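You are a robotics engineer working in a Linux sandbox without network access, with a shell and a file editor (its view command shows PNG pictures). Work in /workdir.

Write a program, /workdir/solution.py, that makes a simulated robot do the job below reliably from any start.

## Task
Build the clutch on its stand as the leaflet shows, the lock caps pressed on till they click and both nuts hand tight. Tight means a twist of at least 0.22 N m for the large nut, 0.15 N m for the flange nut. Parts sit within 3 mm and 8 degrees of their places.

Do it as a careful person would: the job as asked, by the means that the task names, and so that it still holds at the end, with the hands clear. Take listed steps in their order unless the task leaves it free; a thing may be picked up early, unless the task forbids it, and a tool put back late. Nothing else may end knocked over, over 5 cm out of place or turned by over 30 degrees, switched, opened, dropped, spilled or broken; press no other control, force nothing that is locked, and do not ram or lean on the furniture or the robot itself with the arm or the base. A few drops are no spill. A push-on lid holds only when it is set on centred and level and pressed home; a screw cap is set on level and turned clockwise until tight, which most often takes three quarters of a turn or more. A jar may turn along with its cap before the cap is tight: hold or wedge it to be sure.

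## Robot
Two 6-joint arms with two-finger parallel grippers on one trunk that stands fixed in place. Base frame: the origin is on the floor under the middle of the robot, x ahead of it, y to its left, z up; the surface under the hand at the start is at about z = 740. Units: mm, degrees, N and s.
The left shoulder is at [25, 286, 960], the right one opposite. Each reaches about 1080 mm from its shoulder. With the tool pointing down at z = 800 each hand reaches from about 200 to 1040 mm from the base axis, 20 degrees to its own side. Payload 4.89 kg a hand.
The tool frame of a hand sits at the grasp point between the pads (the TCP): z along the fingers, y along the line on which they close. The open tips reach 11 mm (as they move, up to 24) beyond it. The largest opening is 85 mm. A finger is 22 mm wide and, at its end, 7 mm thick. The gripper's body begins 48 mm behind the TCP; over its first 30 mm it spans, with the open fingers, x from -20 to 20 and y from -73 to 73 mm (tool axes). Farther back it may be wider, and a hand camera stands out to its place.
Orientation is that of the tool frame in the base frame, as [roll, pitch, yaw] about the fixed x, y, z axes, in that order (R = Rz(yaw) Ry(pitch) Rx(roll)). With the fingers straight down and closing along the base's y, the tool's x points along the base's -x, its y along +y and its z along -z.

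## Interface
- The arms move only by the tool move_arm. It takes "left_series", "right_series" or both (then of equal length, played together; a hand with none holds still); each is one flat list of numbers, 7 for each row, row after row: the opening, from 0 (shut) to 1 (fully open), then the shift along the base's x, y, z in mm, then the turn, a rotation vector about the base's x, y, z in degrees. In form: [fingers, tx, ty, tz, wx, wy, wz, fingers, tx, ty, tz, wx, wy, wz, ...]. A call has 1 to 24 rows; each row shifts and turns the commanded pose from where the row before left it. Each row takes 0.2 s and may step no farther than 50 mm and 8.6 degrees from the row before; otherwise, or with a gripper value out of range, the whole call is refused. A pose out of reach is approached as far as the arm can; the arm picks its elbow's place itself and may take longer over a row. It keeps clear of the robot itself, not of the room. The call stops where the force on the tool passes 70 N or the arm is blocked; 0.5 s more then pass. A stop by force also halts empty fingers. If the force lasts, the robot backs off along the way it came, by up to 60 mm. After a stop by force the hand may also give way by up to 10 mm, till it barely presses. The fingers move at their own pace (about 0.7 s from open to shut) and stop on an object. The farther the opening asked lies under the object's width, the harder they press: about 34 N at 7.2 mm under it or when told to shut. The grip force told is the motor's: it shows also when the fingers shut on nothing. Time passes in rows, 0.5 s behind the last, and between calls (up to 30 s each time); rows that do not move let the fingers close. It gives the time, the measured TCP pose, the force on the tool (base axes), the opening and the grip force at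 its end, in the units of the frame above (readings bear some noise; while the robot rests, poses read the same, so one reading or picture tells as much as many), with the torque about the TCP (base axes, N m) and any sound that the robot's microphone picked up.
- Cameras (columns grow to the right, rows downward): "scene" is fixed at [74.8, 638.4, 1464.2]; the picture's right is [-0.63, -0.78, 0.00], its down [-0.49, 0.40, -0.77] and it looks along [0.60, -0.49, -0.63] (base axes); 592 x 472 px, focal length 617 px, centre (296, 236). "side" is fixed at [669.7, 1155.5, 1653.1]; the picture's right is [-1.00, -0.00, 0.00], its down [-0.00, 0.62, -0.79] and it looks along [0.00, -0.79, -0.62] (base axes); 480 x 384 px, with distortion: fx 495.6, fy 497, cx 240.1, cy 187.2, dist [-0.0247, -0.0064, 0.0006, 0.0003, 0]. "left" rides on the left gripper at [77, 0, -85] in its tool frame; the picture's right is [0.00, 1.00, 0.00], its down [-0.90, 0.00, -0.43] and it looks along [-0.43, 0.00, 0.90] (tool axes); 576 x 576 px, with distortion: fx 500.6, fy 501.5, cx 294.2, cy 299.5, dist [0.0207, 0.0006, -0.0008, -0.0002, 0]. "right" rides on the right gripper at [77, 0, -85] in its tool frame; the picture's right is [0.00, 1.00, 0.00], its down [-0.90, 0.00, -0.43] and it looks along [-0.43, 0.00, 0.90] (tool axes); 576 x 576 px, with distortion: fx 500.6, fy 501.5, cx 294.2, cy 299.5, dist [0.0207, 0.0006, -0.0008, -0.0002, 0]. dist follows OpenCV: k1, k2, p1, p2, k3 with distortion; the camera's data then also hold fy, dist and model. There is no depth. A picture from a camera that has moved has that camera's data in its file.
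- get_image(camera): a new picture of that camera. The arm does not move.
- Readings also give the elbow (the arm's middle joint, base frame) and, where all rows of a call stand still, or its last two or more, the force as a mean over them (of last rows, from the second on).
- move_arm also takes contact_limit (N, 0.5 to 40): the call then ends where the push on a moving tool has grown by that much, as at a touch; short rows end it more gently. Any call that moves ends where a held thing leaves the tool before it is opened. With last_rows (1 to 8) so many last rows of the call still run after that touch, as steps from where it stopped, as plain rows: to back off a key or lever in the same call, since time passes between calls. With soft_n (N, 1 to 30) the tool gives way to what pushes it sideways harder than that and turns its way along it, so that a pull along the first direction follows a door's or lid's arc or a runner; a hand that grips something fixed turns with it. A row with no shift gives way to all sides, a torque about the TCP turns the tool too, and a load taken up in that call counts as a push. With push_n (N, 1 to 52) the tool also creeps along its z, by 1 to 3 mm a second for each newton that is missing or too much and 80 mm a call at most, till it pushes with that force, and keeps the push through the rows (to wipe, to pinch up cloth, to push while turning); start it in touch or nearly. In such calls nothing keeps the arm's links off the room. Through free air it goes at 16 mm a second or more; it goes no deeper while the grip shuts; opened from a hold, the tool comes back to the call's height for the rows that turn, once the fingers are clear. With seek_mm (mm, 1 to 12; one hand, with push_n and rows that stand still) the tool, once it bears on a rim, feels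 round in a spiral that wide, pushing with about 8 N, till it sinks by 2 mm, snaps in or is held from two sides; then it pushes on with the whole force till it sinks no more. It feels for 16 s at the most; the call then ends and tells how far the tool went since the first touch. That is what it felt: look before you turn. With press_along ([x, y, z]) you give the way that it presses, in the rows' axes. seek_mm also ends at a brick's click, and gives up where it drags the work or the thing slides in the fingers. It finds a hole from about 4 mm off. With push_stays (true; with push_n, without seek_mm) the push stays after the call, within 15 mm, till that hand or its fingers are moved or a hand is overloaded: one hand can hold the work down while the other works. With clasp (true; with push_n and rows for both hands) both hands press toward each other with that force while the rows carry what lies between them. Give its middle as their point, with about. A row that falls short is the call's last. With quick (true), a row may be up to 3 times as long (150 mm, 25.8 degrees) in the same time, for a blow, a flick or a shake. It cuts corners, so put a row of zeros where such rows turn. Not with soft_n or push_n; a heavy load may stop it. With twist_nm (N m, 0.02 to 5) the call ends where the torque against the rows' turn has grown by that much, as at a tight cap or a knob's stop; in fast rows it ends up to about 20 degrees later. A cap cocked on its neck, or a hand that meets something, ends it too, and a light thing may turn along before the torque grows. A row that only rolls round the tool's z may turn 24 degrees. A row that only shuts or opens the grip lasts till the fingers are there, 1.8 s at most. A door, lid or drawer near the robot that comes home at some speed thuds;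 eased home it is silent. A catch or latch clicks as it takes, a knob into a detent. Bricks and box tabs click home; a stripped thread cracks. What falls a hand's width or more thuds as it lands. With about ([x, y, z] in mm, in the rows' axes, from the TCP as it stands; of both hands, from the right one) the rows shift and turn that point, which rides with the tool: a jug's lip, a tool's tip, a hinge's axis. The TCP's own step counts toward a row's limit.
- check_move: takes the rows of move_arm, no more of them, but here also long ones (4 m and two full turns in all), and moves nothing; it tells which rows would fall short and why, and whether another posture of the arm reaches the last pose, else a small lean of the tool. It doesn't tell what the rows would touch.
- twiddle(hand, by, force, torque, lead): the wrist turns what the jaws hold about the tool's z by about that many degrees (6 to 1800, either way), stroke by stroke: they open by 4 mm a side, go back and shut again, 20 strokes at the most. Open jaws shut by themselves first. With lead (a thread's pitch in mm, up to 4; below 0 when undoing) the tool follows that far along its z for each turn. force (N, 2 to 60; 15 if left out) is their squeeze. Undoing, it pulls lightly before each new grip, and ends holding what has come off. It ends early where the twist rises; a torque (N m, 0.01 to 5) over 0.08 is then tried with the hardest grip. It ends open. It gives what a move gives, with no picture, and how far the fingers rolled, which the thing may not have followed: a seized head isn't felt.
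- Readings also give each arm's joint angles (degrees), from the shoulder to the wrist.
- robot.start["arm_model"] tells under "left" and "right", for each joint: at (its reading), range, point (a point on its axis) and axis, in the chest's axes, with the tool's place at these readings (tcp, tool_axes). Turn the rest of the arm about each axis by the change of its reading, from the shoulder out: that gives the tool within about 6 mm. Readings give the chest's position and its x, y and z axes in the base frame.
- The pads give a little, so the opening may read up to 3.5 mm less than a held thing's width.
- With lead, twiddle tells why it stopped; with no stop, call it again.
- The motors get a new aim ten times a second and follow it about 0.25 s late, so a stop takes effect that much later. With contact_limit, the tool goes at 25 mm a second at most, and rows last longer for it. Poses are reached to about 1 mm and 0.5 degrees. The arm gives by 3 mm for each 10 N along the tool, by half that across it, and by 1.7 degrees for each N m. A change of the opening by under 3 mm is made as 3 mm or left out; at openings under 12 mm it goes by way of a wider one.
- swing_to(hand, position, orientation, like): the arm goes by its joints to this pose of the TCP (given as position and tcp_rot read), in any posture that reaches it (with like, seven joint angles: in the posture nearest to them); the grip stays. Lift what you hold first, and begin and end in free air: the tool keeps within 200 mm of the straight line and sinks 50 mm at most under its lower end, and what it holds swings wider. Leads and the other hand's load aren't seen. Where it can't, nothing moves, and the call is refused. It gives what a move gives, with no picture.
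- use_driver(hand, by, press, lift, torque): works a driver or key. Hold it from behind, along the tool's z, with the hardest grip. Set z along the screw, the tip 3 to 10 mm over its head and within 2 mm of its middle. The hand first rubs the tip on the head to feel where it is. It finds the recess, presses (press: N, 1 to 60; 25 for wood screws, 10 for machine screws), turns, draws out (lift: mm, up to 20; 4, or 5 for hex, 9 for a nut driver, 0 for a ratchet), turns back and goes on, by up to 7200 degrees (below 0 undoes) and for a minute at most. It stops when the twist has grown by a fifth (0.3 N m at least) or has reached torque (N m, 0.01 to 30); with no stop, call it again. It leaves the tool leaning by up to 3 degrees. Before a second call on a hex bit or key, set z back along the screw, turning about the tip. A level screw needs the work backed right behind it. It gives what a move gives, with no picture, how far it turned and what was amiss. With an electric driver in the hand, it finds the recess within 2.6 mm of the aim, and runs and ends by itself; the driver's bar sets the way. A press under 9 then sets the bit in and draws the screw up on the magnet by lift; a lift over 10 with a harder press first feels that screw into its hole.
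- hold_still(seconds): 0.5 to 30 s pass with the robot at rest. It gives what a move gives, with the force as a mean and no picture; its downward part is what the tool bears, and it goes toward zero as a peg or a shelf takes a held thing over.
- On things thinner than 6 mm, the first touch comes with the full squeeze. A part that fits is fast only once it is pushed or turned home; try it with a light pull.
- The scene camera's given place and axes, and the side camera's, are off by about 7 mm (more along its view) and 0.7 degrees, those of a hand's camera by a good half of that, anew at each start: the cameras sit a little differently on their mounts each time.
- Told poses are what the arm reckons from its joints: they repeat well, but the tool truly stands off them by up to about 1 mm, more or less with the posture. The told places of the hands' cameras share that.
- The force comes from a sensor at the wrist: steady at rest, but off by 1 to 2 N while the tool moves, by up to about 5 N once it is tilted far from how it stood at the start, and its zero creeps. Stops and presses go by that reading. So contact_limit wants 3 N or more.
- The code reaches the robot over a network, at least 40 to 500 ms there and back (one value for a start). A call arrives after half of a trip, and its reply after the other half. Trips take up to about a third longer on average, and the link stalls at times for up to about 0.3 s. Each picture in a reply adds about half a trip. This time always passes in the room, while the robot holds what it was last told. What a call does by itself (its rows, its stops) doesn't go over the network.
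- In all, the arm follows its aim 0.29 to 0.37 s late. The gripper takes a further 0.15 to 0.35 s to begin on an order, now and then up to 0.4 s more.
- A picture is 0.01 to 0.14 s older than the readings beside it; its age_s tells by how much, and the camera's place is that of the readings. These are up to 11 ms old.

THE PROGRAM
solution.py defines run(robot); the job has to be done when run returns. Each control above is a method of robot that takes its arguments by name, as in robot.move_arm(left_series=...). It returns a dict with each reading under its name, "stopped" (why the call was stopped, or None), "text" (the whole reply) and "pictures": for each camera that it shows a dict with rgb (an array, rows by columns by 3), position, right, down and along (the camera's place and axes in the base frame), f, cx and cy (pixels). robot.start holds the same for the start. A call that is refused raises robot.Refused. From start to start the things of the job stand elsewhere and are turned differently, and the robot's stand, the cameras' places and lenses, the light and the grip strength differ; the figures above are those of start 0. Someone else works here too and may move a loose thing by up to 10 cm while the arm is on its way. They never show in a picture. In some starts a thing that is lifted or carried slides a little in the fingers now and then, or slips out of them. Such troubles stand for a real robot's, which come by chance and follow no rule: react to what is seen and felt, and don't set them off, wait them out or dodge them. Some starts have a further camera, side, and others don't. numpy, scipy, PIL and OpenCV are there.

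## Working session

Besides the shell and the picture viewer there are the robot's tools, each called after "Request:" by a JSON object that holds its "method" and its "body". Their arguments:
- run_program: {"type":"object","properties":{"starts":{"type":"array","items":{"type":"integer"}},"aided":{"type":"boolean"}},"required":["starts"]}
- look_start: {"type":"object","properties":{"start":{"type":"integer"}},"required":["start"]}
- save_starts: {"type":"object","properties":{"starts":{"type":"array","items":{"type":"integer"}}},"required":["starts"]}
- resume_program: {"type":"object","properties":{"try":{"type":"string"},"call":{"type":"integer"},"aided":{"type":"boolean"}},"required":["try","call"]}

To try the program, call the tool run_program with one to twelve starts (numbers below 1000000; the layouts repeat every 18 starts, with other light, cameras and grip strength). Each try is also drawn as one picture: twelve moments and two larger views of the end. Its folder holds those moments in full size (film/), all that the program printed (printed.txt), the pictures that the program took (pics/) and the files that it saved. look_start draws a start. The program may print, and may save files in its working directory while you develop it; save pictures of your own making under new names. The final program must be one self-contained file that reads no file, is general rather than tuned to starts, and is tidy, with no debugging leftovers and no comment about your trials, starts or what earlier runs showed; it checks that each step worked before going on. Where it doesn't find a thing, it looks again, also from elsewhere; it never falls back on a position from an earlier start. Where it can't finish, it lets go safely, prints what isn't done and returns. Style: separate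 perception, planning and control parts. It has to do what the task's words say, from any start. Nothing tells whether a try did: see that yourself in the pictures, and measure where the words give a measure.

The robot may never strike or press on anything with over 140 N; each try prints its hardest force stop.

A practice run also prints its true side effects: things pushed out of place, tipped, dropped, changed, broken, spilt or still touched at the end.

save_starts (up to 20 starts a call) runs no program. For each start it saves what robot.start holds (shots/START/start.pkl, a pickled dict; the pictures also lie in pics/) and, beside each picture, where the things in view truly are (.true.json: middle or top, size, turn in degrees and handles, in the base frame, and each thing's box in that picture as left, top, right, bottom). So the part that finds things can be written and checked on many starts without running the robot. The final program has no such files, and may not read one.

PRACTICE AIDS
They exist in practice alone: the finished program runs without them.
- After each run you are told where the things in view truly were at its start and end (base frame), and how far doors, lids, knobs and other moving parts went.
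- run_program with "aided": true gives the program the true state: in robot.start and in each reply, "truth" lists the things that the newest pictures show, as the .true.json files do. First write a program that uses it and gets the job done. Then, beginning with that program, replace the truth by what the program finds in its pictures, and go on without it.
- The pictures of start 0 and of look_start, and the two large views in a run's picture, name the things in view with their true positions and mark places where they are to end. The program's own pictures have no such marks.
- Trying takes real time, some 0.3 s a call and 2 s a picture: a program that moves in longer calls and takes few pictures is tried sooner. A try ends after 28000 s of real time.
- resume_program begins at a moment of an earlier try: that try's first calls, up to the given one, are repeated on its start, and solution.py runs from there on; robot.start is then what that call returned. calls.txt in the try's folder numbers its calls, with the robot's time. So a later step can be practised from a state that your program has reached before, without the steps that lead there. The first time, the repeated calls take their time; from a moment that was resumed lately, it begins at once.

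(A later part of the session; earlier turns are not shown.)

```bash
cd /workdir/src; cat 32_finding.py
```

```text
# ======================================================================================
# Perception: finding the stand, the boards and the parts
# ======================================================================================

FAINT, LIKELY, SURE = 0.38, 0.46, 0.55  # scores from which a body is kept in mind, believed in, and trusted


def score_of(body):
    return body.score


def ranked(bodies):
    return sorted(bodies, key=score_of, reverse=True)


def best(bodies):
    return max(bodies, key=lambda body: body.evidence)


def overhead(view, level):
    """Points 1 mm apart on a level under the view, as rows and columns, and their pixels."""
    height, width = view.rgb.shape[:2]
    middle = view.on_level(view.middle, level)
    corners = view.on_level([(0, 0), (width, 0), (0, height), (width, height)], level)
    corners = np.clip(corners, middle - 350, middle + 350)
    low, high = np.floor(corners.min(0)), np.floor(corners.max(0))
    points = grid(low, high, 1.0, level).reshape(int(high[0] - low[0]), -1, 3)
    return points, view.project(points)


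@cache
def spot_filter(kind):
    """Gives about 1 on a lone patch with the footprint of the kind, however that is turned."""
    shape = kind.shape
    radius = length(flat(shape.skin - shape.centre)).max()
    size = int(1.15 * radius + 5)
    circles = shape.centre + polar(np.arange(2 * size)[:, None], np.arange(0, 360, 5))
    cover = np.isfinite(shape.span(circles)[1]).mean(1)
    distance = np.hypot(*np.mgrid[-size:size + 1, -size:size + 1])
    inner, outer = cover[np.round(distance).astype(int)], (distance > radius + 1.5) & (distance <= size)
    return np.float32((inner - outer * inner.sum() / outer.sum()) / (inner ** 2).sum())


class Patches:
    """What a view shows, from above, once the known bodies are painted out."""

    def __init__(self, view, level, known):
        self.view = view
        self.points, self.pixels = overhead(view, level)
        self.open = np.pad(np.ones(np.array(view.rgb.shape[:2]) - 2, np.uint8), 1)
        self.masks = {colour: mask * self.open for colour, mask in view.colours.items()}
        for body in [*view.fingers, *known]:
            self.paint_out(body)

    def paint_out(self, body):
        steel = body.shape.skin[:, 2] > {STAND: 21.5, PLATE: 3.5}.get(body.kind, np.inf)
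        for points, colour in ((body.skin, body.kind.colour), (body.skin[steel], "grey")):
            cover, radius = np.zeros_like(self.open), int(2 * self.view.scale(body.centre)) + 1
            for u, v in np.unique(np.int32(self.view.project(points)), axis=0):
                cv2.circle(cover, (int(u), int(v)), radius, 1, -1)
            for name in [colour] if colour else TINTS:
                self.masks[name][cover > 0] = 0

    def spots(self, kind):
        """Places that look like the kind, each with a measure of that."""
        mask = np.float32(sample(self.masks[kind.colour], self.pixels, cv2.INTER_NEAREST))
        likeness = cv2.filter2D(mask, -1, spot_filter(kind), borderType=cv2.BORDER_CONSTANT)
        likeness = cv2.GaussianBlur(likeness, (0, 0), 1)
        peaks = (likeness > 0.3) & (likeness == ndimage.maximum_filter(likeness, int(kind.shape.radius) + 3))
        return zip(likeness[peaks], self.points[peaks])


def ways_to_lie(kind, rest):
    """The orientations in which the kind looks different when it lies in one of its rests."""
    period = kind.period if rest % 180 == 0 else 180 if kind.reversible and rest == 90 else 360
    step = np.clip(400 / kind.shape.radius, 7.5, 15 if kind.period else 30)
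    return [turn(Z * yaw) @ turn(X * rest) for yaw in np.arange(0, max(period, 1), step)]


def find_stand(view, level):
    """The stand, if the view shows it."""
    spots = sorted(Patches(view, level + 20, []).spots(STAND), key=lambda spot: -spot[0])
    for _, point in spots[:3]:
        guess = slide(Body(STAND, Pose(point - 20 * Z)), view, 30)
        stand = fit(guess, [view], belief=Belief(guess.pose, (20, 20, 10), (1, 1, 1)), reaches=(12, 8, 5, 3, 2, 1.5))
        if stand.score > FAINT:
            return stand.at(Pose(stand.pose.p))
    return None


def fit_level(body, views, others=(), spread=(10, 3), reaches=(12, 8, 5, 3, 2, 1.5)):
    """Fits a body that stands on the bench; `spread` is the doubt of its place and yaw."""
    belief = Belief(body.pose, (spread[0], spread[0], 0.01), (0.003, 0.003, spread[1]))
    return fit(body, views, others, belief, reaches)


def fit_in_hand(body, view, tool, carried):
    """Fits a held part. One view tells little of a small one's distance and tilt: they stay unless it has slid."""
    large = body.shape.radius > 30
    reaches = (10, 6, 4, 2.5, 1.5) if large else (4, 2.5, 1.5)
    kept = Belief(body.pose, (1.5, 0.3, 1 if large else 0.01), (2, 2, 2) if large else (0.01, 0.01, 2), tool.R)
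    seen = fit(body, [view], (), kept, reaches)
    if carried:
        guesses = [body.pose.turned(tool.R[:, 1] * pitch, tool @ (Z * 20)).moved(-Z * sunk)
                   for sunk in (0, 2, 4, 7) for pitch in (0, -10, 10)]
        loose = Belief(body.pose, (1, 0.3, 5), (4, 10, 4) if large else (0.01, 2, 2), tool.R)
        slid = max((fit(body.at(guess), [view], (), loose, reaches) for guess in guesses), key=score_of)
        if slid.score > seen.score + (0.1 if length(seen.centre - body.centre) < 0.8 else -0.03):
            seen = slid
    return seen if seen.score > 0.3 else body


def is_end_for_end(cap, views, others):
    """Whether the cap's hole, which shows dark, is at the other end than its pose says."""
    vote = 0.0
    for view in views:
        facing = cap.pose.axis @ unit(view.pose.p - cap.centre)
        face = cap.pose @ polar(np.c_[[0, 1, 2, 4.7]], np.arange(0, 360, 30), (facing > 0) * CAP.shape.box[1, 2])
        if abs(facing) > 0.18 and view.shows(face[2], others).all():
            light = sample(view.rgb, view.project(face)).mean(2)
            vote += facing * (0.55 - light[:3].min() / np.median(light[3]))
    return vote > 0


def find_board(view, level):
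    """The rough pose of the largest board in the view."""
    points, pixels = overhead(view, level + 9)
    wood = sample(np.pad(view.colours["wood"][1:-1, 1:-1], 1), pixels, cv2.INTER_NEAREST)
    labels, count = ndimage.label(cv2.morphologyEx(wood, cv2.MORPH_OPEN, np.ones((9, 9))))
    if not count:
        return None
    patch = points[labels == 1 + np.argmax(np.bincount(labels.ravel())[1:])]
    middle = flat(patch.min(0) + patch.max(0)) / 2 + Z * level
    guess = max((slide(Body(BOARDS[0], upright(middle, yaw)), view, 50) for yaw in np.arange(-30, 31, 1.5)),
                key=score_of)
    board = fit_level(guess, [view])
    return board if board.score > 0.25 else None


class Scene:
    """What is known to stand on the bench: the stand with what is built on it, the boards, and loose parts."""

    def __init__(self, stand):
        self.level = stand.pose.p[2]
        self.built, self.boards, self.loose = [stand], [], []
        self.refuted = []   # parts that a close look did not bear out
        self.suspect = []   # parts that there was no way to take
        self.lost = []      # parts that have fallen or were moved, where they were last known

    @property
    def stand(self):
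        return self.built[0]

    def frame(self, kind=STAND):
        """The foot of the stand's or the plate's axis, turned as the plate is."""
        plate = self.built[:2][-1]
        return upright(flat((plate if kind is PLATE else self.stand).pose.p) + Z * self.level, plate.pose.yaw)

    def bodies(self, without=None):
        return [body for body in self.built + self.boards + self.loose if body is not without]

    def parts(self, kind):
        return ranked(body for body in self.loose if body.kind is kind)

    def on_the_stand(self, point):
        return length(flat(point - self.stand.centre)) < 80

    def trusted(self):
        return [body for body in self.loose if body.score > SURE]

    def wanting(self, kind):
        return sum(body.kind is kind for body in self.built + self.trusted()) < kind.count

    def forget(self, *bodies):
        self.loose = [body for body in self.loose if body not in bodies]

    @property
    def area(self):
        """The outline of the boards and the stand: there is bench under it and nothing foreign in it."""
        rim = self.stand.pose.p + polar(75, np.arange(0, 360, 20))
        return hull(np.vstack([rim] + [board.pose @ BOARD_CORNERS for board in self.boards]))

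    def ground(self, points, loose=()):
        """The height of the bench, a board, the clutch or one of the loose parts under each point."""
        tops = [body.pose.p[2] + 0.2 + body.shape.span(body.pose.local(points))[1]
                for body in [*self.built, *self.boards, *loose]]
        return np.maximum(np.max(tops, 0), self.level)

    def landing(self, view, point, height):
        """Where the line of sight to the point comes down to a height over the ground."""
        levels = self.level + height + np.arange(90, -1, -1.0)
        line = view.pose.p + np.outer((levels - view.pose.p[2]) / (point - view.pose.p)[2], point - view.pose.p)
        ground = np.median(self.ground(line[:, None] + polar(6, np.arange(0, 360, 45))), 1)
        return line[np.argmax(levels - height <= ground + 0.5)]

    def settled(self, body):
        """The body as it would come to rest if it were lowered on to the ground."""
        arms, gaps = body.skin - body.centre, body.skin[:, 2] - self.ground(body.skin)
        limits = [(-0.5, 0.5), (-0.5, 0.5), (None, None)]   # of the two slopes and the shift
        rest = linprog([0, 0, 1], -np.c_[arms[:, :2], np.ones(len(arms))], gaps, bounds=limits)
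        return body.turned(swing(Z, Z - flat(rest.x))).moved(Z * rest.x[2])

    def gap_under(self, body):
        return (body.skin[:, 2] - self.ground(body.skin)).min()

    def corrected(self, body, views):
        """Sets right what edges tell poorly: a thin spring's height, and the way and height of a shiny cap."""
        if body.kind is SPRING:
            gap = self.gap_under(body)
            return body.moved(-Z * gap) if 0 < gap < 3 else body
        if body.kind is not CAP:
            return body
        others = [other for other in self.bodies() if not body.is_among([other])]
        if is_end_for_end(body, views, others):
            body = body.turned(body.pose.R[:, 1] * 180).tidied()
        gap = body.centre[2] - CAP.shape.box[1, 0] - self.ground(body.centre[None])[0]
        if abs(body.pose.tilt - 90) > 20 or abs(gap) > 3.5 or self.on_the_stand(body.centre):
            return body
        lying = body.turned(swing(body.pose.axis, unit(flat(body.pose.axis)))).moved(-Z * gap)
        return body.at(fit_level(lying, views, others, (1, 5), (4, 2.5, 1.5)).pose)

    def credit(self, body):
        """How far a find can be believed: less among foreign things, and where other things can pass for a cap."""
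        offsets = [abs(board.pose.local(body.centre) - LABEL_MIDDLE) for board in self.boards]
        on_a_label = any(np.all(offset < LABEL_HALF + 8) for offset in offsets)
        if body.kind is CAP and (on_a_label or body.is_among(self.suspect)):
            return 0.7
        return np.interp(inside(self.area, [body.centre])[0], (-42, -28), (0.75, 1))

    def recognise(self, kind, centre, views, hints=()):
        """The best pose of a part whose middle is about at centre; the first view shows it best."""
        span, firsts, guesses = 3 + 0.25 * kind.shape.radius, [], []
        for rest in kind.rests:
            slid = [slide(centred(kind, centre, R), views[0], span) for R in ways_to_lie(kind, rest)]
            first, *second = ranked(slid)[:2]
            firsts.append(first)
            guesses += [first, *second]
            if rest % 180:
                guesses.append(first.turned(Z * 180))
            else:
                guesses.append(slide(self.settled(first), views[0], span))
        others = [other for other in self.built + self.boards + self.trusted()
                  if other.near(guesses[0], 60) and not (other in self.loose and other.clashes(guesses[0]))]
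        reaches = [reach for reach in (11, 8, 6, 4, 2.5, 1.5) if reach < 5 * views[0].scale(centre)]

        def fitted(guess, shift, twist, reaches=reaches[-4:]):
            body = fit(guess, views, others, Belief(guess.pose, shift, twist), reaches).tidied()
            core = body.pose @ body.shape.core + 1.5 * Z
            body.score *= 1 - np.any([core[:, 2] < self.level] + [other.contains(core) for other in others], 0).mean()
            body.score *= self.credit(body)
            return body

        found = best([fitted(guess, (8, 8, 4), (10, 10, 10), reaches) for guess in guesses]
                     + [fitted(guess, (8, 8, 0.1), (0.05, 0.05, 10), reaches) for guess in firsts]
                     + [fitted(hint, (2, 2, 2), (5, 5, 5)) for hint in hints])
        axis = max((Z, -Z, unit(flat(found.pose.axis))), key=lambda axis: axis @ found.pose.axis)
        level = fitted(found.turned(swing(found.pose.axis, axis)), (2, 2, 2), (0.003, 0.003, 5))
        return level if level.score > found.score - 0.02 else found

    def track_clutch(self, views, others=()):
        """Follows the clutch if it has moved a little."""
        frame = self.frame()
        group = Group([body.at(frame.inverse() @ body.pose) for body in self.built])
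        spread = (4, 3 if len(self.built) > 1 else 0.003)
        seen = fit_level(Body(Kind("clutch", group), frame), views, others, spread, (10, 6, 4, 2.5, 1.5))
        if seen.score > FAINT:
            change = upright(flat(seen.pose.p) + Z * self.level, seen.pose.yaw) @ frame.inverse()
            self.built = [body.at(change @ body.pose) for body in self.built]

    def refit_plate(self, views):
        """Measures the plate anew, which may have turned along with its nut."""
        plate = self.built.pop()
        seen = self.recognise(PLATE, plate.centre, views, [plate])
        self.built.append(seen if seen.score > FAINT else plate)

    def review(self, views):
        """Measures the boards and the loose parts that the views show anew, and forgets parts that are gone."""
        for k, board in enumerate(self.boards):
            seen = fit_level(board, views, self.loose, (0.3, 0.1), (4, 2.5, 1.5))
            self.boards[k] = seen if seen.score > FAINT else board
        for body in sorted(self.loose, key=lambda body: -body.shape.radius):
            others = [other for other in self.bodies(body) if other.near(body, 30)]
            clear = [view for view in views if view.shows(body.pose @ body.shape.core[:60], others, 15).mean() > 0.8]
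            if clear:
                spread = ((3, 3, 1.5), (5, 5, 5)) if len(clear) > 1 else ((3, 3, 0.01), (0.01, 0.01, 5))
                seen = fit(body, clear, others, Belief(body.pose, *spread), (9, 6, 4, 2.5, 1.5))
                self.forget(body)
                if seen.score > FAINT:
                    self.loose.append(seen)
                elif body.score > SURE:
                    self.lost.append(body)

    def search(self, views, kinds=PARTS, bar=FAINT):
        """Looks in the views for the parts that are not accounted for. Returns all that might be one."""
        kinds = [kind for kind in kinds if self.wanting(kind)]
        maps = [Patches(view, self.level + 15, self.built + self.trusted()) for view in views if kinds]
        area, leads = self.area, []
        for kind in kinds:
            height = np.ptp(kind.shape.box[:, 2]) / 2
            spots = [(likeness + min(0, inside(area, [point])[0] + 40) / 300, point, patches.view)
                     for patches in maps for likeness, point in patches.spots(kind)]
            spots += [(0.5, board.pose @ (x, y, 9 + top + height), view) for board in self.boards for view in views
                      for owner, x, y, (_, top), *_ in PEGS[board.kind.name] if owner is kind and kind.count == 1]
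            tried, found = [], []
            for likeness, point, view in sorted(spots, key=lambda spot: -spot[0]):
                enough = sum(body.score > SURE for body in found + self.parts(kind)) >= kind.count
                if likeness < 0.1 or len(tried) >= (kind.count if enough else 4 * kind.count) + 2:
                    break
                centre = self.landing(view, point, height)
                fresh = all(length(centre - other) > 0.6 * kind.shape.radius for other in tried)
                if fresh and view.shows(centre[None], border=20)[0]:
                    tried.append(centre)
                    seeing = [view] + [v for v in views if v is not view and v.shows(centre[None])[0]]
                    found.append(self.recognise(kind, centre, seeing))
                    found[-1].score *= min(1.0, 0.8 + 0.5 * likeness)
            for body in ranked(body for body in found if body.score > bar):
                leads.append(body)
                if self.admit(body) and body.score > SURE and kind.shape.radius > 20:
                    for patches in maps:
                        patches.paint_out(body)
        return leads

    def comb_clutch(self, views, kind):
        """Looks for a part on the clutch by its edges alone, since its colour may not stand out there."""
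        points = grid(self.stand.centre - 55, self.stand.centre + 55, 5.5 + 0.45 * kind.shape.radius)
        points = points[length(flat(points - self.stand.centre)) < 55]
        points[:, 2] = np.median(self.ground(points[:, None] + polar(5, np.arange(0, 360, 72))), 1)
        found = []
        for centre in points + Z * np.ptp(kind.shape.box[:, 2]) / 2:
            seeing = [view for view in views if view.shows(centre[None], self.built)[0]]
            found += [self.recognise(kind, centre, seeing)] if seeing else []
        for body in sorted(found, key=lambda body: -body.evidence):
            plain = any(view.shows(body.pose @ body.shape.core, self.built).mean() > 0.7 for view in views)
            if plain and body.centre[2] < self.level + 85 and self.gap_under(body) < 2.5 and self.admit(body):
                return [body]
        return []

    def admit(self, body):
        """Takes a body in, unless a close look has refuted it, or better ones claim its place or make up its count."""
        rivals = [other for other in self.loose if other.clashes(body)]
        room = body.kind.count - 1 - sum(member.kind is body.kind for member in self.built)
        rivals += [other for other in self.parts(body.kind) if other not in rivals][room:]
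        if body.score > max([LIKELY if body.is_among(self.refuted) else FAINT] + [other.score for other in rivals]) \
                and not body.is_among(self.built) and not any(member.clashes(body) for member in self.built):
            self.forget(*rivals)
            self.loose.append(body)
        return body in self.loose
```

```bash
cd /workdir/src; cat 40_reach.py 42_planner.py
```

```text
# ======================================================================================
# Planning: what an arm can reach
# ======================================================================================

DOWN = np.diag([-1.0, 1.0, -1.0])


def hand_turn(yaw, lean=(0, 0, 0)):
    """The orientation of a tool that points down, with its camera looking toward yaw, and then leans."""
    return turn(lean) @ turn(Z * yaw) @ DOWN


def yaw_and_lean(tool):
    lean = swing(-Z, tool.axis)
    return bearing(turn(-lean) @ -tool.R[:, 0]), lean


@dataclass
class Posture:
    heading: float      # of the plane in which the arm bends
    roll: float         # of the last joint
    bend: float         # of the joint before it
    span: float         # from the shoulder to the wrist
    joints: np.ndarray  # elbow, wrist, and the two corners from there to the hand


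class Reach:
    """The kinematics of one arm in closed form."""

    def __init__(self, model, chest):
        points, tcp = chest @ model["point"], chest @ model["tcp"]
        axes = np.array(model["axis"]) @ chest.R.T
        in_plane = points - np.outer((points - points[0]) @ axes[1], axes[1])
        self.shoulder = points[0]
        self.offset = (points[6] - points[0]) @ axes[1]
        self.upper, self.fore = length(in_plane[3] - in_plane[0]), length(in_plane[4] - in_plane[3])
        self.hand = abs((points[5] - tcp) @ axes[6])
        self.wrist = abs((points[6] - points[5]) @ axes[5])

    def posture(self, tool):
        corner = tool.p - self.hand * tool.axis
        out = flat(corner - self.shoulder)
        heading = bearing(out) - np.degrees(np.arcsin(np.clip(self.offset / length(out), -1, 1)))
        across = polar(1, heading + 90)
        link = unit(np.cross(tool.axis, across))
        wrist = corner - self.wrist * link - self.offset * across
        span = length(wrist - self.shoulder)
        rise = np.arccos(np.clip((self.upper ** 2 + span ** 2 - self.fore ** 2) / (2 * self.upper * span), -1, 1))
        elbow = self.shoulder + turn(-across * np.degrees(rise)) @ unit(wrist - self.shoulder) * self.upper
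        roll = np.degrees(np.arctan2(-link @ tool.R[:, 1], -link @ tool.R[:, 0]))
        bend = np.degrees(np.arccos(np.clip(across @ tool.axis, -1, 1)))
        return Posture(heading, roll, bend, span, np.array([elbow, wrist, corner - self.wrist * link, corner]))

    def allows(self, tool):
        posture = self.posture(tool)
        return (160 < posture.span < self.upper + self.fore - 8 and abs(posture.roll) < 173
                and 20 < posture.bend < 160)

    def unwound(self, tool):
        """Yaw and lean of the tool, with the yaw counted the way the last joint can turn to it."""
        yaw, lean = yaw_and_lean(tool)
        posture = self.posture(tool)
        near = posture.heading + posture.roll
        return near + wrap(yaw - near), lean

    def path(self, start, goal, stride, twist=np.inf):
        """Evenly spaced poses from start to goal, less than a stride and a twist apart."""
        (yaw, lean), (end_yaw, end_lean) = self.unwound(start), self.unwound(goal)
        count = int(max(length(goal.p - start.p) / stride, (abs(end_yaw - yaw) + length(end_lean - lean)) / twist)) + 1
        return [Pose(start.p + share * (goal.p - start.p),
                     hand_turn(yaw + share * (end_yaw - yaw), lean + share * (end_lean - lean)))
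                for share in np.linspace(0, 1, count + 1)]
# ======================================================================================
# Planning: where to put the hand to look, to take hold, to seat a part and to set it down
# ======================================================================================

PAD_HALF, PAD_HEIGHT = 11.0, 38.0
# How far a finger stands out behind its pad, and from which height over its tip.
FINGER_PROFILE = np.array([(6.6, 0), (6.7, 4.5), (12.5, 5), (12.6, 30), (14.5, 38), (21.6, 43), (30, 48), (34, 55)]).T
# How much wider than the part the fingers open, how far they keep from other things, and the cost of that.
CLEARANCES = ((10, 2.5, 0), (6, 1.5, 2), (4, 0.6, 5))
RELEASE_GAP = 4.0
STANDOFF = 35.0     # how far before a grasp the hand stops for a last look
ROUGH_LEVEL = 740.0
STRAY = 100.0       # how far someone may have moved a loose thing
CLOSE, MIDDLING, FAR = 180.0, 330.0, 480.0   # distances to look from
LOOK_HEIGHT, TRAVEL_HEIGHT = 130.0, 165.0   # of the TCP over the bench, at least
CELL = 2.0  # of the map of free ground


def cells_of(points, cells):
    """The row and column of the cell under each point."""
    index = np.round((points - cells[0, 0]) / CELL).astype(int)
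    return tuple(np.clip(index[..., k], 0, cells.shape[k] - 1) for k in (0, 1))


def depths(points, tool, width, gap, margin):
    """How far the hand must draw back to clear each point while it opens from width to width + gap."""
    x, y, z = tool.local(points).T
    aside, radius = abs(x) - margin, np.hypot(x, y) - margin
    rise = np.interp(abs(y) - (width + gap) / 2 - margin, *FINGER_PROFILE, right=np.inf)
    rise = np.maximum(rise, np.where((aside > PAD_HALF) | (abs(y) < width / 2 - 0.1), PAD_HEIGHT, 0))
    fingers = np.where(abs(y) < min(6.5, width / 2 - 0.1), -46, tip_reach(width) - rise)
    camera = (abs(x - 50) < 52 + margin) & (abs(y) < 25 + margin)
    trunk = np.where(camera, -70, np.where(radius < 38, -78, np.where(radius < 52, -150, -np.inf)))
    return np.maximum(np.where(aside < 20, fingers, -np.inf), trunk + margin) - z


def intrusion(points, tool, width, gap, margin):
    return depths(points, tool, width, gap, margin).max(initial=-100.0)


def headroom(points, tool, width, gap, margin):
    """How far over the pose a hand that comes straight down must stop to clear the points."""
    for height in (60, 45, 30, 20, 10, 0):
        depth = intrusion(points, tool.moved(Z * height), width, gap, margin)
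        if depth > 0:
            return height + depth
    return depth


@dataclass
class Grasp:
    part: Body
    tool: Pose
    width: float
    gap: float
    spare: float    # how much less deep would do
    cost: float

    @property
    def held(self):
        """The part in the tool frame."""
        return self.part.at(self.tool.inverse() @ self.part.pose)


class Planner:
    """Chooses poses for one arm among the things of the scene."""

    def __init__(self, reach, scene=None):
        self.reach, self.scene = reach, scene
        self.failed = []    # poses in which a grasp came to nothing
        self.barred = []    # postures that the arm could not take

    @property
    def level(self):
        return self.scene.level if self.scene else ROUGH_LEVEL

    def parking(self):
        return Pose(flat(self.reach.shoulder) * (1, 0.85, 0) + (340, 0, self.level + 310), DOWN)

    def round_the_stand(self, camera, stand):
        """Poses that show the stand from different sides and in different parts of the picture."""
        heading = self.reach.posture(Pose(stand.centre, DOWN)).heading
        for yaw, lean, distance, aside in ((100, 0, 200, 0 * X), (40, 0, 280, 50 * X), (0, 20, 200, 40 * Y),
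                                           (0, -20, 210, -40 * Y), (-40, 0, 280, -50 * X), (-100, 0, 200, 0 * X)):
            turns = (hand_turn(heading + yaw, polar(lean - less, heading + 90)) for less in (0, 10, 20, 30))
            tools = (self.viewing(camera, stand.centre + aside, distance, R) for R in turns)
            yield from islice(filter(self.reach.allows, tools), 1)

    def strain(self, tool):
        """The cost of a pose. It grows near the robot's trunk, and beyond the boards, where the room is unknown."""
        if not self.reach.allows(tool):
            return np.inf
        posture, (yaw, _) = self.reach.posture(tool), self.reach.unwound(tool)
        cost = abs(posture.roll) / 150 if abs(posture.roll) < 169 else np.inf
        cost += max(0, 210 - posture.span) / 15 + max(0, 300 - posture.joints[2:, 0].min()) / 50
        cost += 5 * sum(length(posture.joints - other.joints)[1:].max() < 60 for other in self.barred)
        if self.scene:
            supposed = [self.scene.stand.pose.p + side * 280 * Y for side in (-1, 1)]
            middles = np.array([board.pose.p for board in self.scene.boards] + supposed[len(self.scene.boards):])
            (_, right, _), (far, left, _) = middles.min(0) - BOARD_HALF, middles.max(0) + BOARD_HALF
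            hand = [tool @ (80, 0, -85), tool @ (0, 0, -85) - polar(80, np.clip(yaw, -90, 90))]
            x, y, z = np.vstack([*hand, posture.joints, posture.joints - STANDOFF * tool.axis]).T
            beside = np.maximum(y - left, right - y)
            cost += max(0, x[0] - far, beside[0]) / 40 + max(0, beside.max() - 105) / 2
            cost += max(0, x[2:].max() - far - 60) / 20 + max(0, self.scene.level + 100 - z[2:].min()) / 2
        return cost

    def vantages(self, camera, point, distance, count):
        """Up to two poses from which the camera sees the point, from well apart."""
        heading = self.reach.posture(Pose(point, DOWN)).heading
        around = point + polar(4, np.arange(0, 360, 45), 3)
        screens = [body for body in (self.scene.bodies() if self.scene else ())
                   if 12 < length(body.centre - point) < body.shape.radius + 50]
        leans = [0 * X, *polar(12, heading + np.arange(0, 360, 90)), *polar(25, heading - np.array([0, 90, 180]))]
        options = []
        for yaw, lean in product(range(-100, 101, 20), leans):
            tool = self.viewing(camera, point, distance, hand_turn(heading + yaw, lean))
            eye = tool @ camera
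            hidden = np.mean(np.any([body.hides(around, eye.p) for body in screens], 0))
            cost = self.strain(tool) + length(lean) / 25 + max(0, 155 - eye.tilt) / 15 + 3 * hidden
            options += [(cost, tool, eye.axis)] if np.isfinite(cost) else []
        sets = [chosen for chosen in combinations(options, count)
                if count == 1 or chosen[0][2] @ chosen[1][2] < np.cos(np.radians(38))]
        return [tool for _, tool, _ in min(sets, key=lambda chosen: sum(cost for cost, _, _ in chosen), default=[])]

    def viewing(self, camera, point, distance, R):
        """The tool's pose with the camera aimed at the point, from at least that far."""
        sight = R @ camera.axis
        tool = Pose(point - R @ camera.p - sight * distance, R)
        return tool.moved(sight * max(0, self.level + LOOK_HEIGHT - tool.p[2]) / sight[2])

    def obstacles(self, point, without=None, radius=140, firm=False):
        """Points on what a hand near the point may meet. The eyes of a loose spring are not firm: they dip."""
        skins = [body.skin[abs(body.shape.skin[:, 0]) < 13] if firm and body.kind is SPRING and body in self.scene.loose
                 else body.skin for body in self.scene.bodies(without)]
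        points = np.vstack([grid(point - 70, point + 70, 4.0, self.scene.level), *skins])
        away = length(flat(points - point))
        return points[(away < radius) & (points[:, 2] - point[2] > 0.25 * away - 25)]

    def grasps(self, part):
        """The ways to take hold of the part, best first."""
        foot = part.skin[part.skin[:, 2] < part.skin[:, 2].min() + 0.3]
        sunk = np.clip(np.median(self.scene.ground(foot) - foot[:, 2]), 0, 2)
        every, firm = (self.obstacles(part.centre, part, 125 + part.shape.radius, only_firm) - Z * sunk
                       for only_firm in (False, True))
        frame, found = part.pose, []
        if part.kind is SPRING:
            frame = frame @ Pose(R=turn(-X * bearing(frame.R[2, :0:-1])))
        for grip in part.kind.grips:
            at, across = frame @ grip.at, frame.R @ grip.across
            own = part.skin[abs((part.skin - at) @ across) > grip.width / 2 + 1.5]
            for R in self.approaches(across, part.pose.axis):
                slant = (R[:, 0] @ frame.axis) ** 2
                depth, least, play = (upright + (lying - upright) * slant for upright, lying in (
                    (grip.depth, 4.5), (grip.least, 2), (grip.play, max(grip.play, 11.5))))
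                deepest = Pose(at, R) @ Pose(Z * (depth - tip_reach(grip.width)))
                cost = grip.cost + self.strain(deepest) + (180 - deepest.tilt) / 20
                if np.isfinite(cost) and self.reach.allows(self.lifted(deepest)):
                    ideal = Grasp(part, deepest, grip.width, 0, depth - least, cost)
                    found += self.fitted_in(ideal, play, every, firm, own)
        for grasp in found:
            grasp.cost += 4 * sum(length(grasp.tool @ (X * 10) - tool @ (X * 10)) < 1.2 for tool in self.failed)
        return sorted(found, key=lambda grasp: grasp.cost)

    @staticmethod
    def fitted_in(ideal, play, every, firm, own):
        """Variants of a grasp that clear the obstacles: shifted along the pads, less deep, less wide open."""
        every, firm = (points[depths(points, ideal.tool, ideal.width, 10, play + 3) > -1] for points in (every, firm))
        for aside in sorted(np.arange(-(play // 1.5), play // 1.5 + 1) * 1.5, key=abs):
            tool = ideal.tool @ Pose(X * aside)
            for (gap, margin, risk), points in zip(CLEARANCES, (every, every, firm)):
                short = max(0, intrusion(points, tool, ideal.width, gap, margin) + 0.8,
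                            intrusion(own, tool, ideal.width, gap, 0) + 0.8)
                if short <= ideal.spare:
                    yield Grasp(ideal.part, tool @ Pose(-Z * short), ideal.width, gap, ideal.spare - short,
                                ideal.cost + risk + abs(aside) / 5 + 0.6 * short)
                if short == 0:
                    break

    def open_above(self, grasp):
        """Whether the hand can come straight down to the start of a grasp, and go straight up from its end."""
        points = self.obstacles(grasp.tool.p, grasp.part, 200, firm=True) - 2 * Z
        return all(headroom(points, tool, grasp.width, grasp.gap, 0.6) <= 0
                   for tool in (grasp.tool, grasp.tool @ Pose(-Z * STANDOFF)))

    @staticmethod
    def approaches(line, axis):
        """Turns of the hand, from above, with the fingers closing along a line; the first is square to the axis."""
        for across in (line, -line):
            down = unit(across * across[2] - Z)
            R = np.stack([np.cross(across, down), across, down], 1)
            square = wrap(bearing((axis @ R)[::-2]), 180)
            for pitch in [square] + [p for p in (0, -5, 5, -10, 10, -18, 18, -30, 30) if abs(p - square) > 2]:
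                if (R @ turn(Y * pitch))[2, 2] < -0.8:
                    yield R @ turn(Y * pitch)

    def lifted(self, tool, height=TRAVEL_HEIGHT):
        return tool.moved(Z * max(0, self.level + height - tool.p[2]))

    def route(self, start, goal, held):
        """Poses on the way to the goal that carry a held part low, but clear of all that is near."""
        poses, skins = self.reach.path(start, goal, 30, 20), np.vstack([body.skin for body in self.scene.bodies()])
        radius = max(70, length(held.skin).max() + 15)
        hang = max(28, *(-(held.skin @ tool.R[2]).min() for tool in poses))

        def top(point):
            """Of what stands under the hand there, or may have been moved there."""
            strays = [np.ptp(body.skin[:, 2]) for body in self.scene.loose + self.scene.lost
                      if length(flat(body.centre - point)) < radius + body.shape.radius + STRAY]
            return skins[length(flat(skins - point)) < radius, 2].max(initial=self.level + 10 + max([15, *strays]))

        def rise(tool):
            trunk = [top(point) + 55 - point[2] for point in tool @ np.outer((-90, -170, -250), Z)]
            return max(top(tool.p) + hang - tool.p[2], *trunk) + 10

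        heights = ndimage.maximum_filter([tool.p[2] + rise(tool) for tool in poses], 3)
        return [tool.moved(Z * max(0, height - tool.p[2])) for tool, height in zip(poses, heights)]

    def to_seat(self, grasps, step):
        """The best of the grasps with which the part can go on, and how it is then turned against its seat."""
        seat = self.scene.frame(step.host) @ step.seat
        points, lowest, choice = self.obstacles(seat @ step.kind.shape.centre), np.inf, None
        spins = range(0, 360, 15 if step.kind is PLATE or step.thread else step.kind.period or 15)
        for grasp in grasps:
            held = grasp.held.pose
            slant = min(held.tilt, 180 - held.tilt)
            if grasp.cost + slant / 8 >= lowest - 1 or slant > 33 or step.thread and slant + length(held.p[:2]) > 0.5:
                continue
            for spin, roll in product(spins, step.rolls):
                twist = Pose(R=turn(Z * spin) @ turn(X * roll))
                tool = seat @ twist @ held.inverse()
                cost = grasp.cost + slant / 8 + abs(roll) / 20 + (self.strain(tool) if tool.tilt > 140 else np.inf)
                if step.thread:
                    cost += (160 - self.reach.posture(tool).roll) / 60
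                if cost < lowest and self.reach.allows(self.lifted(tool)):
                    room = headroom(points, tool, grasp.width, RELEASE_GAP, 1.2)
                    cost += 2 * max(0, room) / step.slack
                    if room < step.slack - 0.3 and cost < lowest and self.open_above(grasp):
                        lowest, choice = cost, (grasp, twist)
        return choice

    @staticmethod
    def righting(held, width):
        """The cost and the pitch of the hand that best stand a held part up, and the TCP's height for it."""
        corners = np.array([(-PAD_HALF, 0, tip_reach(width)), (PAD_HALF, 0, tip_reach(width))])
        options = []
        for pitch in range(-33, 67, 3):
            R = hand_turn(0, Y * pitch)
            part, tips = (held.skin @ R[2]).min(), (corners @ R[2]).min() - 0.5
            tilt = Pose(R=R @ held.pose.R).tilt
            tilt = min(tilt, 180 - tilt) if held.kind.reversible else tilt
            options.append((tilt / 8 + max(0, part - tips) / 1.5 + abs(pitch) / 100, pitch, -min(part, tips)))
        return min(options)

    def free_ground(self, without):
        """Points a cell apart on the ground, as rows and columns, and how far each is from any edge, peg or part."""
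        scene, area = self.scene, self.scene.area
        points = grid(area.min(0) - CELL, area.max(0) + CELL, CELL)
        points = points.reshape(len(np.unique(points[:, 0])), -1, 3)
        points[..., 2] = heights = scene.ground(points)
        free = (ndimage.morphological_gradient(heights, 3) < 1) & (heights < scene.level + 12)
        free[free] = inside(area, points[free]) > 0
        for body in scene.loose:
            if body is not without:
                free[cells_of(body.skin, points)] = False
        return points, CELL * ndimage.distance_transform_edt(free)

    def to_set_down(self, held, width, near, without=None):
        """The pose in which the hand sets a held part down on a free spot, as upright as it can."""
        _, pitch, height = self.righting(held, width)
        points, room = self.free_ground(without)
        spots = points[::5, ::5][room[::5, ::5] > 12]
        options = []
        for yaw in range(-165, 166, 15):
            R = turn(Z * yaw) @ hand_turn(0, Y * pitch)
            footprint = (held.skin[::1 + len(held.skin) // 300] - held.centre) @ R.T
            margins = room[cells_of(spots[:, None] + footprint, points)].min(1)
            options += [(length(spot - near) / 100 + max(0, 28 - margin) / 8, spot, R)
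                        for spot, margin in zip(spots, margins) if margin > 4]
        lowest, choice = np.inf, None
        for cost, spot, R in sorted(options, key=lambda option: option[0]):
            if cost > lowest - 0.5:
                break
            tool = Pose(spot - flat(R @ held.centre) + Z * height, R)
            cost += max(self.strain(tool), self.strain(tool @ Pose(-Z * 50)))
            cost += 0.6 * (abs(self.reach.posture(tool).roll) < 25)     # so that it can be taken either way round
            if cost < lowest and self.reach.allows(self.lifted(tool)) and self.arm_is_clear(tool):
                around = self.obstacles(spot, without, 350)
                if headroom(around[around[:, 2] > spot[2] + 1], tool, width, 10, 12) < -3:
                    lowest, choice = cost, tool
        return choice

    def arm_is_clear(self, tool):
        joints = self.reach.posture(tool).joints
        return all(length(body.skin[:, None] - joints).min() > 85 for body in self.scene.built[:1] + self.scene.loose)
```

```bash
cd /workdir/src; cat 50_control.py 52_skills.py
```

```text
# ======================================================================================
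# Control: one arm
# ======================================================================================

ROW_SECONDS, ROWS_IN_A_CALL = 0.2, 24
FINEST_STEPS = np.array([[1.0], [0.5]])     # of a shift and of a turn, in the levelled axes of the scene camera


class Arm:
    """An arm with its hand and camera. `tool` is the measured pose, from which every move is reckoned."""

    def __init__(self, robot, side):
        start = robot.start
        self.robot, self.side = robot, side
        self.reach = Reach(start["arm_model"][side], Pose(start["chest position"], np.array(start["chest axes"]).T))
        self.step_axes = turn(Z * bearing(start["pictures"]["scene"]["along"]))
        self.bias = np.zeros(3)     # of the position readings against the camera's told place
        self.offset = np.zeros(3)   # of the other arm's reckoning against this one's
        self.mount = Pose()         # from the camera's told pose to its true one
        self.mat = MAT_TINT
        self.opening = FULL_OPENING
        self.heard = []
        self._take(start)
        self.rig = self.tool.inverse() @ told_pose(start["pictures"][side])

    def _take(self, reply):
        position, angles, torque, width = (reply[f"{self.side}_{name}"]
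                                           for name in ("position", "tcp_rot", "torque", "grip_width"))
        orientation = Rotation.from_euler("xyz", angles, degrees=True).as_matrix()
        self.tool = Pose(position - self.bias + self.offset, orientation)
        self.torque, self.width = np.array(torque, float), float(width)
        self.stopped = reply.get("stopped") or ""
        if reply.get("heard"):
            self.heard.append(str(reply["heard"]))

    def _send(self, rows, **options):
        """Plays rows of a shift and a turn. Tells whether nothing stopped them."""
        fingers = self.opening / FULL_OPENING
        for first in range(0, len(rows), ROWS_IN_A_CALL):
            series = [float(x) for row in rows[first:first + ROWS_IN_A_CALL] for x in (fingers, *row)]
            try:
                self._take(self.robot.move_arm(**{f"{self.side}_series": series}, **options))
            except self.robot.Refused as why:
                self.stopped = f"refused: {why}"
            if self.stopped:
                return False
        return True

    @property
    def camera(self):
        """The camera's pose in the tool frame."""
        return self.rig @ self.mount

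    def look(self):
        picture = self.robot.get_image(camera=self.side)["pictures"][self.side]
        told = told_pose(picture).moved(self.offset)
        self.tool = told @ self.rig.inverse()
        return View(picture, told, self.mount, finger_bodies(self.tool, self.width), self.mat)

    def learn_rig(self, tools, views):
        """Brings the readings and the camera's told poses to agree, from pairs of them at several yaws."""
        rows = np.vstack([np.hstack([tool.R, np.eye(3)]) for tool in tools] + [0.2 * np.eye(6)[3:]])
        gaps = np.concatenate([view.told.p - tool.p for tool, view in zip(tools, views)] + [np.zeros(3)])
        solved = np.linalg.lstsq(rows, gaps, rcond=None)[0]
        turns = Rotation.from_matrix([tool.R.T @ view.told.R for tool, view in zip(tools, views)])
        self.rig, self.bias = Pose(solved[:3], turns.mean().as_matrix()), self.bias - solved[3:]

    def _rows(self, start, goal, speed):
        """The rows that lead from start to goal."""
        poses = self.reach.path(start, goal, speed * ROW_SECONDS, 8.1)
        return [np.r_[after.p - before.p, turn_vector(after.R @ before.R.T)] for before, after in zip(poses, poses[1:])]

    def move(self, *goals, speed=200, rest=0, **options):
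        """Goes through the goals and stays for `rest` rows. Tells whether nothing stopped the arm."""
        rows = [row for start, goal in zip((self.tool, *goals), goals) for row in self._rows(start, goal, speed)]
        if rows:
            total = np.sum(rows, 0).reshape(2, 3) @ self.step_axes
            rows[-1] += ((np.round(total / FINEST_STEPS) * FINEST_STEPS - total) @ self.step_axes.T).ravel()
        return self._send(rows + [np.zeros(6)] * rest, **options)

    def shift(self, way, **options):
        return self.move(self.tool.moved(way), **options)

    def roll(self, by, step, rest=0, **options):
        """Turns the hand clockwise about its axis, by `step` in each row at most."""
        count = int(np.ceil(abs(by) / step))
        return self._send([np.r_[0, 0, 0, self.tool.axis * by / count]] * count + [np.zeros(6)] * rest, **options)

    def grip(self, opening):
        self.opening = float(np.clip(opening, 0, FULL_OPENING))
        self.move(rest=2)
# ======================================================================================
# Control: what one arm can do in the scene
# ======================================================================================

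class Setback(Exception):
    """Something did not go as planned; it may be tried again."""


class Worker:
    """An arm with its skills. `held` is the part between its fingers, in the tool frame."""

    def __init__(self, arm):
        self.arm, self.planner = arm, Planner(arm.reach)
        self.held, self.grasp, self.held_width = None, None, 0.0

    @property
    def scene(self):
        return self.planner.scene

    @property
    def load(self):
        """The held part in the base frame."""
        return self.held.at(self.arm.tool @ self.held.pose)

    # ---- moving and looking ----------------------------------------------------------

    def check_hold(self):
        closed_up = self.arm.width < max(self.held_width - 2.5, 0.5 * self.held_width)
        if self.held and (closed_up or "held thing left" in self.arm.stopped):
            raise Setback(f"the {self.held.kind.name} has slipped from the fingers")

    def go(self, *goals, slack=5, **options):
        unhindered = self.arm.move(*goals, **options)
        self.check_hold()
        if not unhindered or length(self.arm.tool.p - goals[-1].p) > slack:
            if unhindered or "blocked" in self.arm.stopped:
                self.planner.barred.append(self.arm.reach.posture(goals[-1] if unhindered else self.arm.tool))
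            raise Setback("the arm did not get where it was sent")

    def travel(self, goal, height=TRAVEL_HEIGHT):
        """Goes up, across and down, and comes to rest."""
        start, planner = self.arm.tool, self.planner
        if self.held:
            way = planner.route(start, goal, self.held)
        else:
            way = [planner.lifted(tool, height) for tool in (start, goal)]
        self.go(*way, goal, rest=3)

    def descend_to(self, goal, width, least=0.0, without=None):
        """Travels to a pose among other things, and feels its way where it comes close to them."""
        room = max(least, headroom(self.planner.obstacles(goal.p, without), goal, width, 0, 8) + 8)
        self.travel(goal.moved(Z * room))
        if room:
            self.go(goal, speed=50, rest=1, contact_limit=8)

    def park(self):
        self.travel(self.planner.parking())

    def look_at(self, point, distance=CLOSE, count=2):
        """Views of the point, from as near to the best vantages as the arm can reach."""
        self.arm.opening = FULL_OPENING
        roll = self.arm.reach.posture(self.arm.tool).roll
        views = []
        for tool in sorted(self.planner.vantages(self.arm.camera, point, distance, count),
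                           key=lambda tool: abs(self.arm.reach.posture(tool).roll - roll)):
            try:
                self.travel(tool, LOOK_HEIGHT)
            except Setback:
                if self.arm.stopped:
                    raise
            views.append(self.arm.look())
        return views

    def feel_level(self, stand):
        """The height of the bench as a touch on the tip of the shaft tells it, if that is believable."""
        arm, over = self.arm, stand.pose.p + Z * (STAND.shape.box[1, 2] + tip_reach(0) - TIP_GIVE)
        tool = Pose(over, hand_turn(arm.reach.posture(Pose(over, DOWN)).heading))
        arm.opening = 0
        self.travel(tool.moved(Z * 8), LOOK_HEIGHT)
        arm.move(tool.moved(-Z * 3), speed=10, contact_limit=4)
        arm.move(rest=6, push_n=7)
        error = arm.tool.p[2] - over[2]
        self.go(tool.moved(Z * 15), speed=50, slack=10)
        return stand.pose.p[2] + error if abs(error) < 3 else None

    # ---- taking and leaving ----------------------------------------------------------

    def take(self, grasp):
        """Closes the fingers on a part, after a last look that it still lies there."""
        arm, part, name = self.arm, grasp.part, grasp.part.kind.name
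        arm.opening = grasp.width + grasp.gap
        self.descend_to(grasp.tool @ Pose(-Z * STANDOFF), arm.opening)
        seen = fit(part, [arm.look()], self.scene.bodies(part), Belief(part.pose, (2, 2, 0.01), (0.01, 0.01, 3)))
        if seen.score < min(FAINT, 0.6 * part.score) or length(seen.centre - part.centre) > 2:
            raise Setback(f"the {name} is not where it was")
        goal = seen.pose @ grasp.held.pose.inverse()
        self.go(goal @ Pose(-Z * (STANDOFF - 5)), speed=25)
        self.planner.failed.append(grasp.tool)
        arm.move(goal, speed=20, contact_limit=7)
        short = (goal.p - arm.tool.p) @ goal.axis
        if short > grasp.spare + 1:
            raise Setback(f"the fingers met something on their way to the {name}")
        arm.grip(grasp.width - part.kind.squeeze)
        if not max(grasp.width - 3.2, 1) < arm.width < grasp.width + 2.5:
            arm.grip(grasp.width + grasp.gap)
            raise Setback(f"the fingers did not close on the {name}")
        self.planner.failed.pop()
        view = arm.look()
        expected = arm.tool @ grasp.held.pose.moved(arm.tool.local(goal.p) * (1, 0, 1))
        self.held, self.grasp, self.held_width = part.at(arm.tool.inverse() @ expected), grasp, arm.width
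        self.measure_hold(view)

    def measure_hold(self, view, carried=False):
        seen = fit_in_hand(self.load, view, self.arm.tool, carried)
        self.held = seen.at(self.arm.tool.inverse() @ seen.pose)

    def lift(self):
        self.scene.forget(self.grasp.part)
        self.scene.suspect.clear()
        self.go(self.arm.tool.moved(Z * 22), speed=25, contact_limit=16)

    def let_go(self):
        """Opens the fingers a little and draws them off the part."""
        self.arm.grip(max(self.grasp.width, self.arm.width) + RELEASE_GAP)
        self.held = None
        self.go(self.arm.tool.moved(30 * (Z if self.arm.tool.tilt > 140 else -self.arm.tool.axis)), speed=50)

    def set_down(self, tool):
        """Leaves the held part on the ground; `tool` is the pose in which it touches."""
        self.travel(tool.moved(Z * 22))
        self.arm.move(tool.moved(-Z * 0.5), speed=12, contact_limit=5)
        self.check_hold()
        part = self.load
        self.let_go()
        self.scene.refuted.clear()
        self.scene.loose.append(Body(part.kind, part.pose, 1.0))

    # ---- building --------------------------------------------------------------------

    def height_over(self, step):
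        return self.load.pose.p[2] - (self.scene.frame(step.host) @ step.seat).p[2]

    def lean_to(self, point):
        """Makes up for the arm's coarse steps: leans the hand a little, to bring a small part over the point."""
        tool, foot = self.arm.tool, self.load.pose.p
        if self.held.shape.radius < 14:
            lean = swing(unit(foot - tool.p), unit(foot + flat(point - foot) - tool.p))
            self.go(tool.turned(unit(lean) * min(length(lean), 14 / self.held.shape.radius), tool.p))

    def insert(self, step, twist):
        """Brings the held part on to its pin or shaft, so far that it may be let go."""
        arm = self.arm

        def seat():
            return self.scene.frame(step.host) @ step.seat @ twist

        def tool_at(height):
            return (seat() @ self.held.pose.inverse()).moved(Z * height)

        self.descend_to(tool_at(step.lead + 10), self.grasp.width, least=10)
        for _ in range(3):
            view = arm.look()
            self.measure_hold(view, carried=True)
            self.scene.track_clutch([view], [self.load])
            room = headroom(self.planner.obstacles(tool_at(0).p), tool_at(0), self.grasp.width, RELEASE_GAP, 0.6)
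            if room > step.slack + 0.5 or not arm.reach.allows(tool_at(0)):
                raise Setback(f"the {step.kind.name} has shifted in the fingers")
            self.go(tool_at(step.lead + 6), speed=25, rest=1)
            self.lean_to(seat().p)
            arm.shift(Z * (max(room, step.thread - 1, 0) - 0.7 - self.height_over(step)), speed=15, contact_limit=6)
            self.check_hold()
            if self.height_over(step) > step.slack and step.lead - room > 3:
                arm.move(rest=4, push_n=10, seek_mm=2.5, press_along=[0, 0, -1])
                self.check_hold()
            if self.height_over(step) <= max(step.slack, room):
                return
            self.go(arm.tool.moved(Z * (step.lead + 10 - self.height_over(step))), speed=25, rest=2, contact_limit=25)
        raise Setback(f"the {step.kind.name} does not go on")

    def press(self, part, step):
        """Presses a part home with the shut fingers. Tells whether it clicked."""
        arm, point = self.arm, part.pose @ step.press
        outward = unit(flat(point - self.scene.stand.centre))
        tool = min((Pose(point - 1.5 * outward + Z * tip_reach(0), hand_turn(bearing(outward) + quarter))
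                    for quarter in (-90, 90)), key=self.planner.strain)
        arm.opening = 0
        self.descend_to(tool.moved(Z * 4), 0, least=10)
        for force in (16, 24, 32) if step.click else (12,):
            arm.move(rest=8, push_n=force)
            if "snap" in " ".join(arm.heard):
                break
        self.go(arm.tool.moved(Z * 30), speed=50, slack=15)
        return "snap" in " ".join(arm.heard)

    def regrip(self):
        """Takes the held nut anew, centred on the shaft, with the wrist wound back. Returns the free hand's torque."""
        arm, nut = self.arm, self.load
        arm.grip(self.grasp.width * 1.16 + 5)
        back = 60 * ((160 - arm.reach.posture(arm.tool).roll) // 60)
        if back > 0:
            arm.roll(-back, 23)
        height = nut.pose.p[2] + self.grasp.held.pose.p[2]
        arm.move(Pose(flat(self.scene.stand.pose.p) + Z * height, hand_turn(yaw_and_lean(arm.tool)[0])), speed=25)
        self.held = self.grasp.held.moved(Z * (arm.tool.p[2] - height))
        unloaded = arm.torque[2]
        arm.grip(0)
        return unloaded

    def screw(self, step):
        """Runs the held nut down its thread and tightens it. Tells whether it is tight."""
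        arm = self.arm
        for _ in range(14):
            stroke, pace = max(15, arm.reach.posture(arm.tool).roll + 155), 15 if self.height_over(step) > 2.5 else 8
            free = arm.roll(stroke, pace, push_n=5, twist_nm=0.6 * step.torque)
            unloaded = self.regrip()
            if not free and self.height_over(step) < 2.5 and self.tighten(step.torque, unloaded):
                return True
        return False

    def tighten(self, torque, unloaded):
        """Turns on in small steps till the nut bears the torque at rest."""
        twists = [0.0]
        for _ in range(50):
            self.arm.roll(1.0, 1.0, rest=2)
            twists.append(self.arm.torque[2] - unloaded)
            if min(twists[-1], np.mean(twists[-2:])) >= torque:
                print(f"  tight at {twists[-1]:.2f} N m")
                return True
        return False
```

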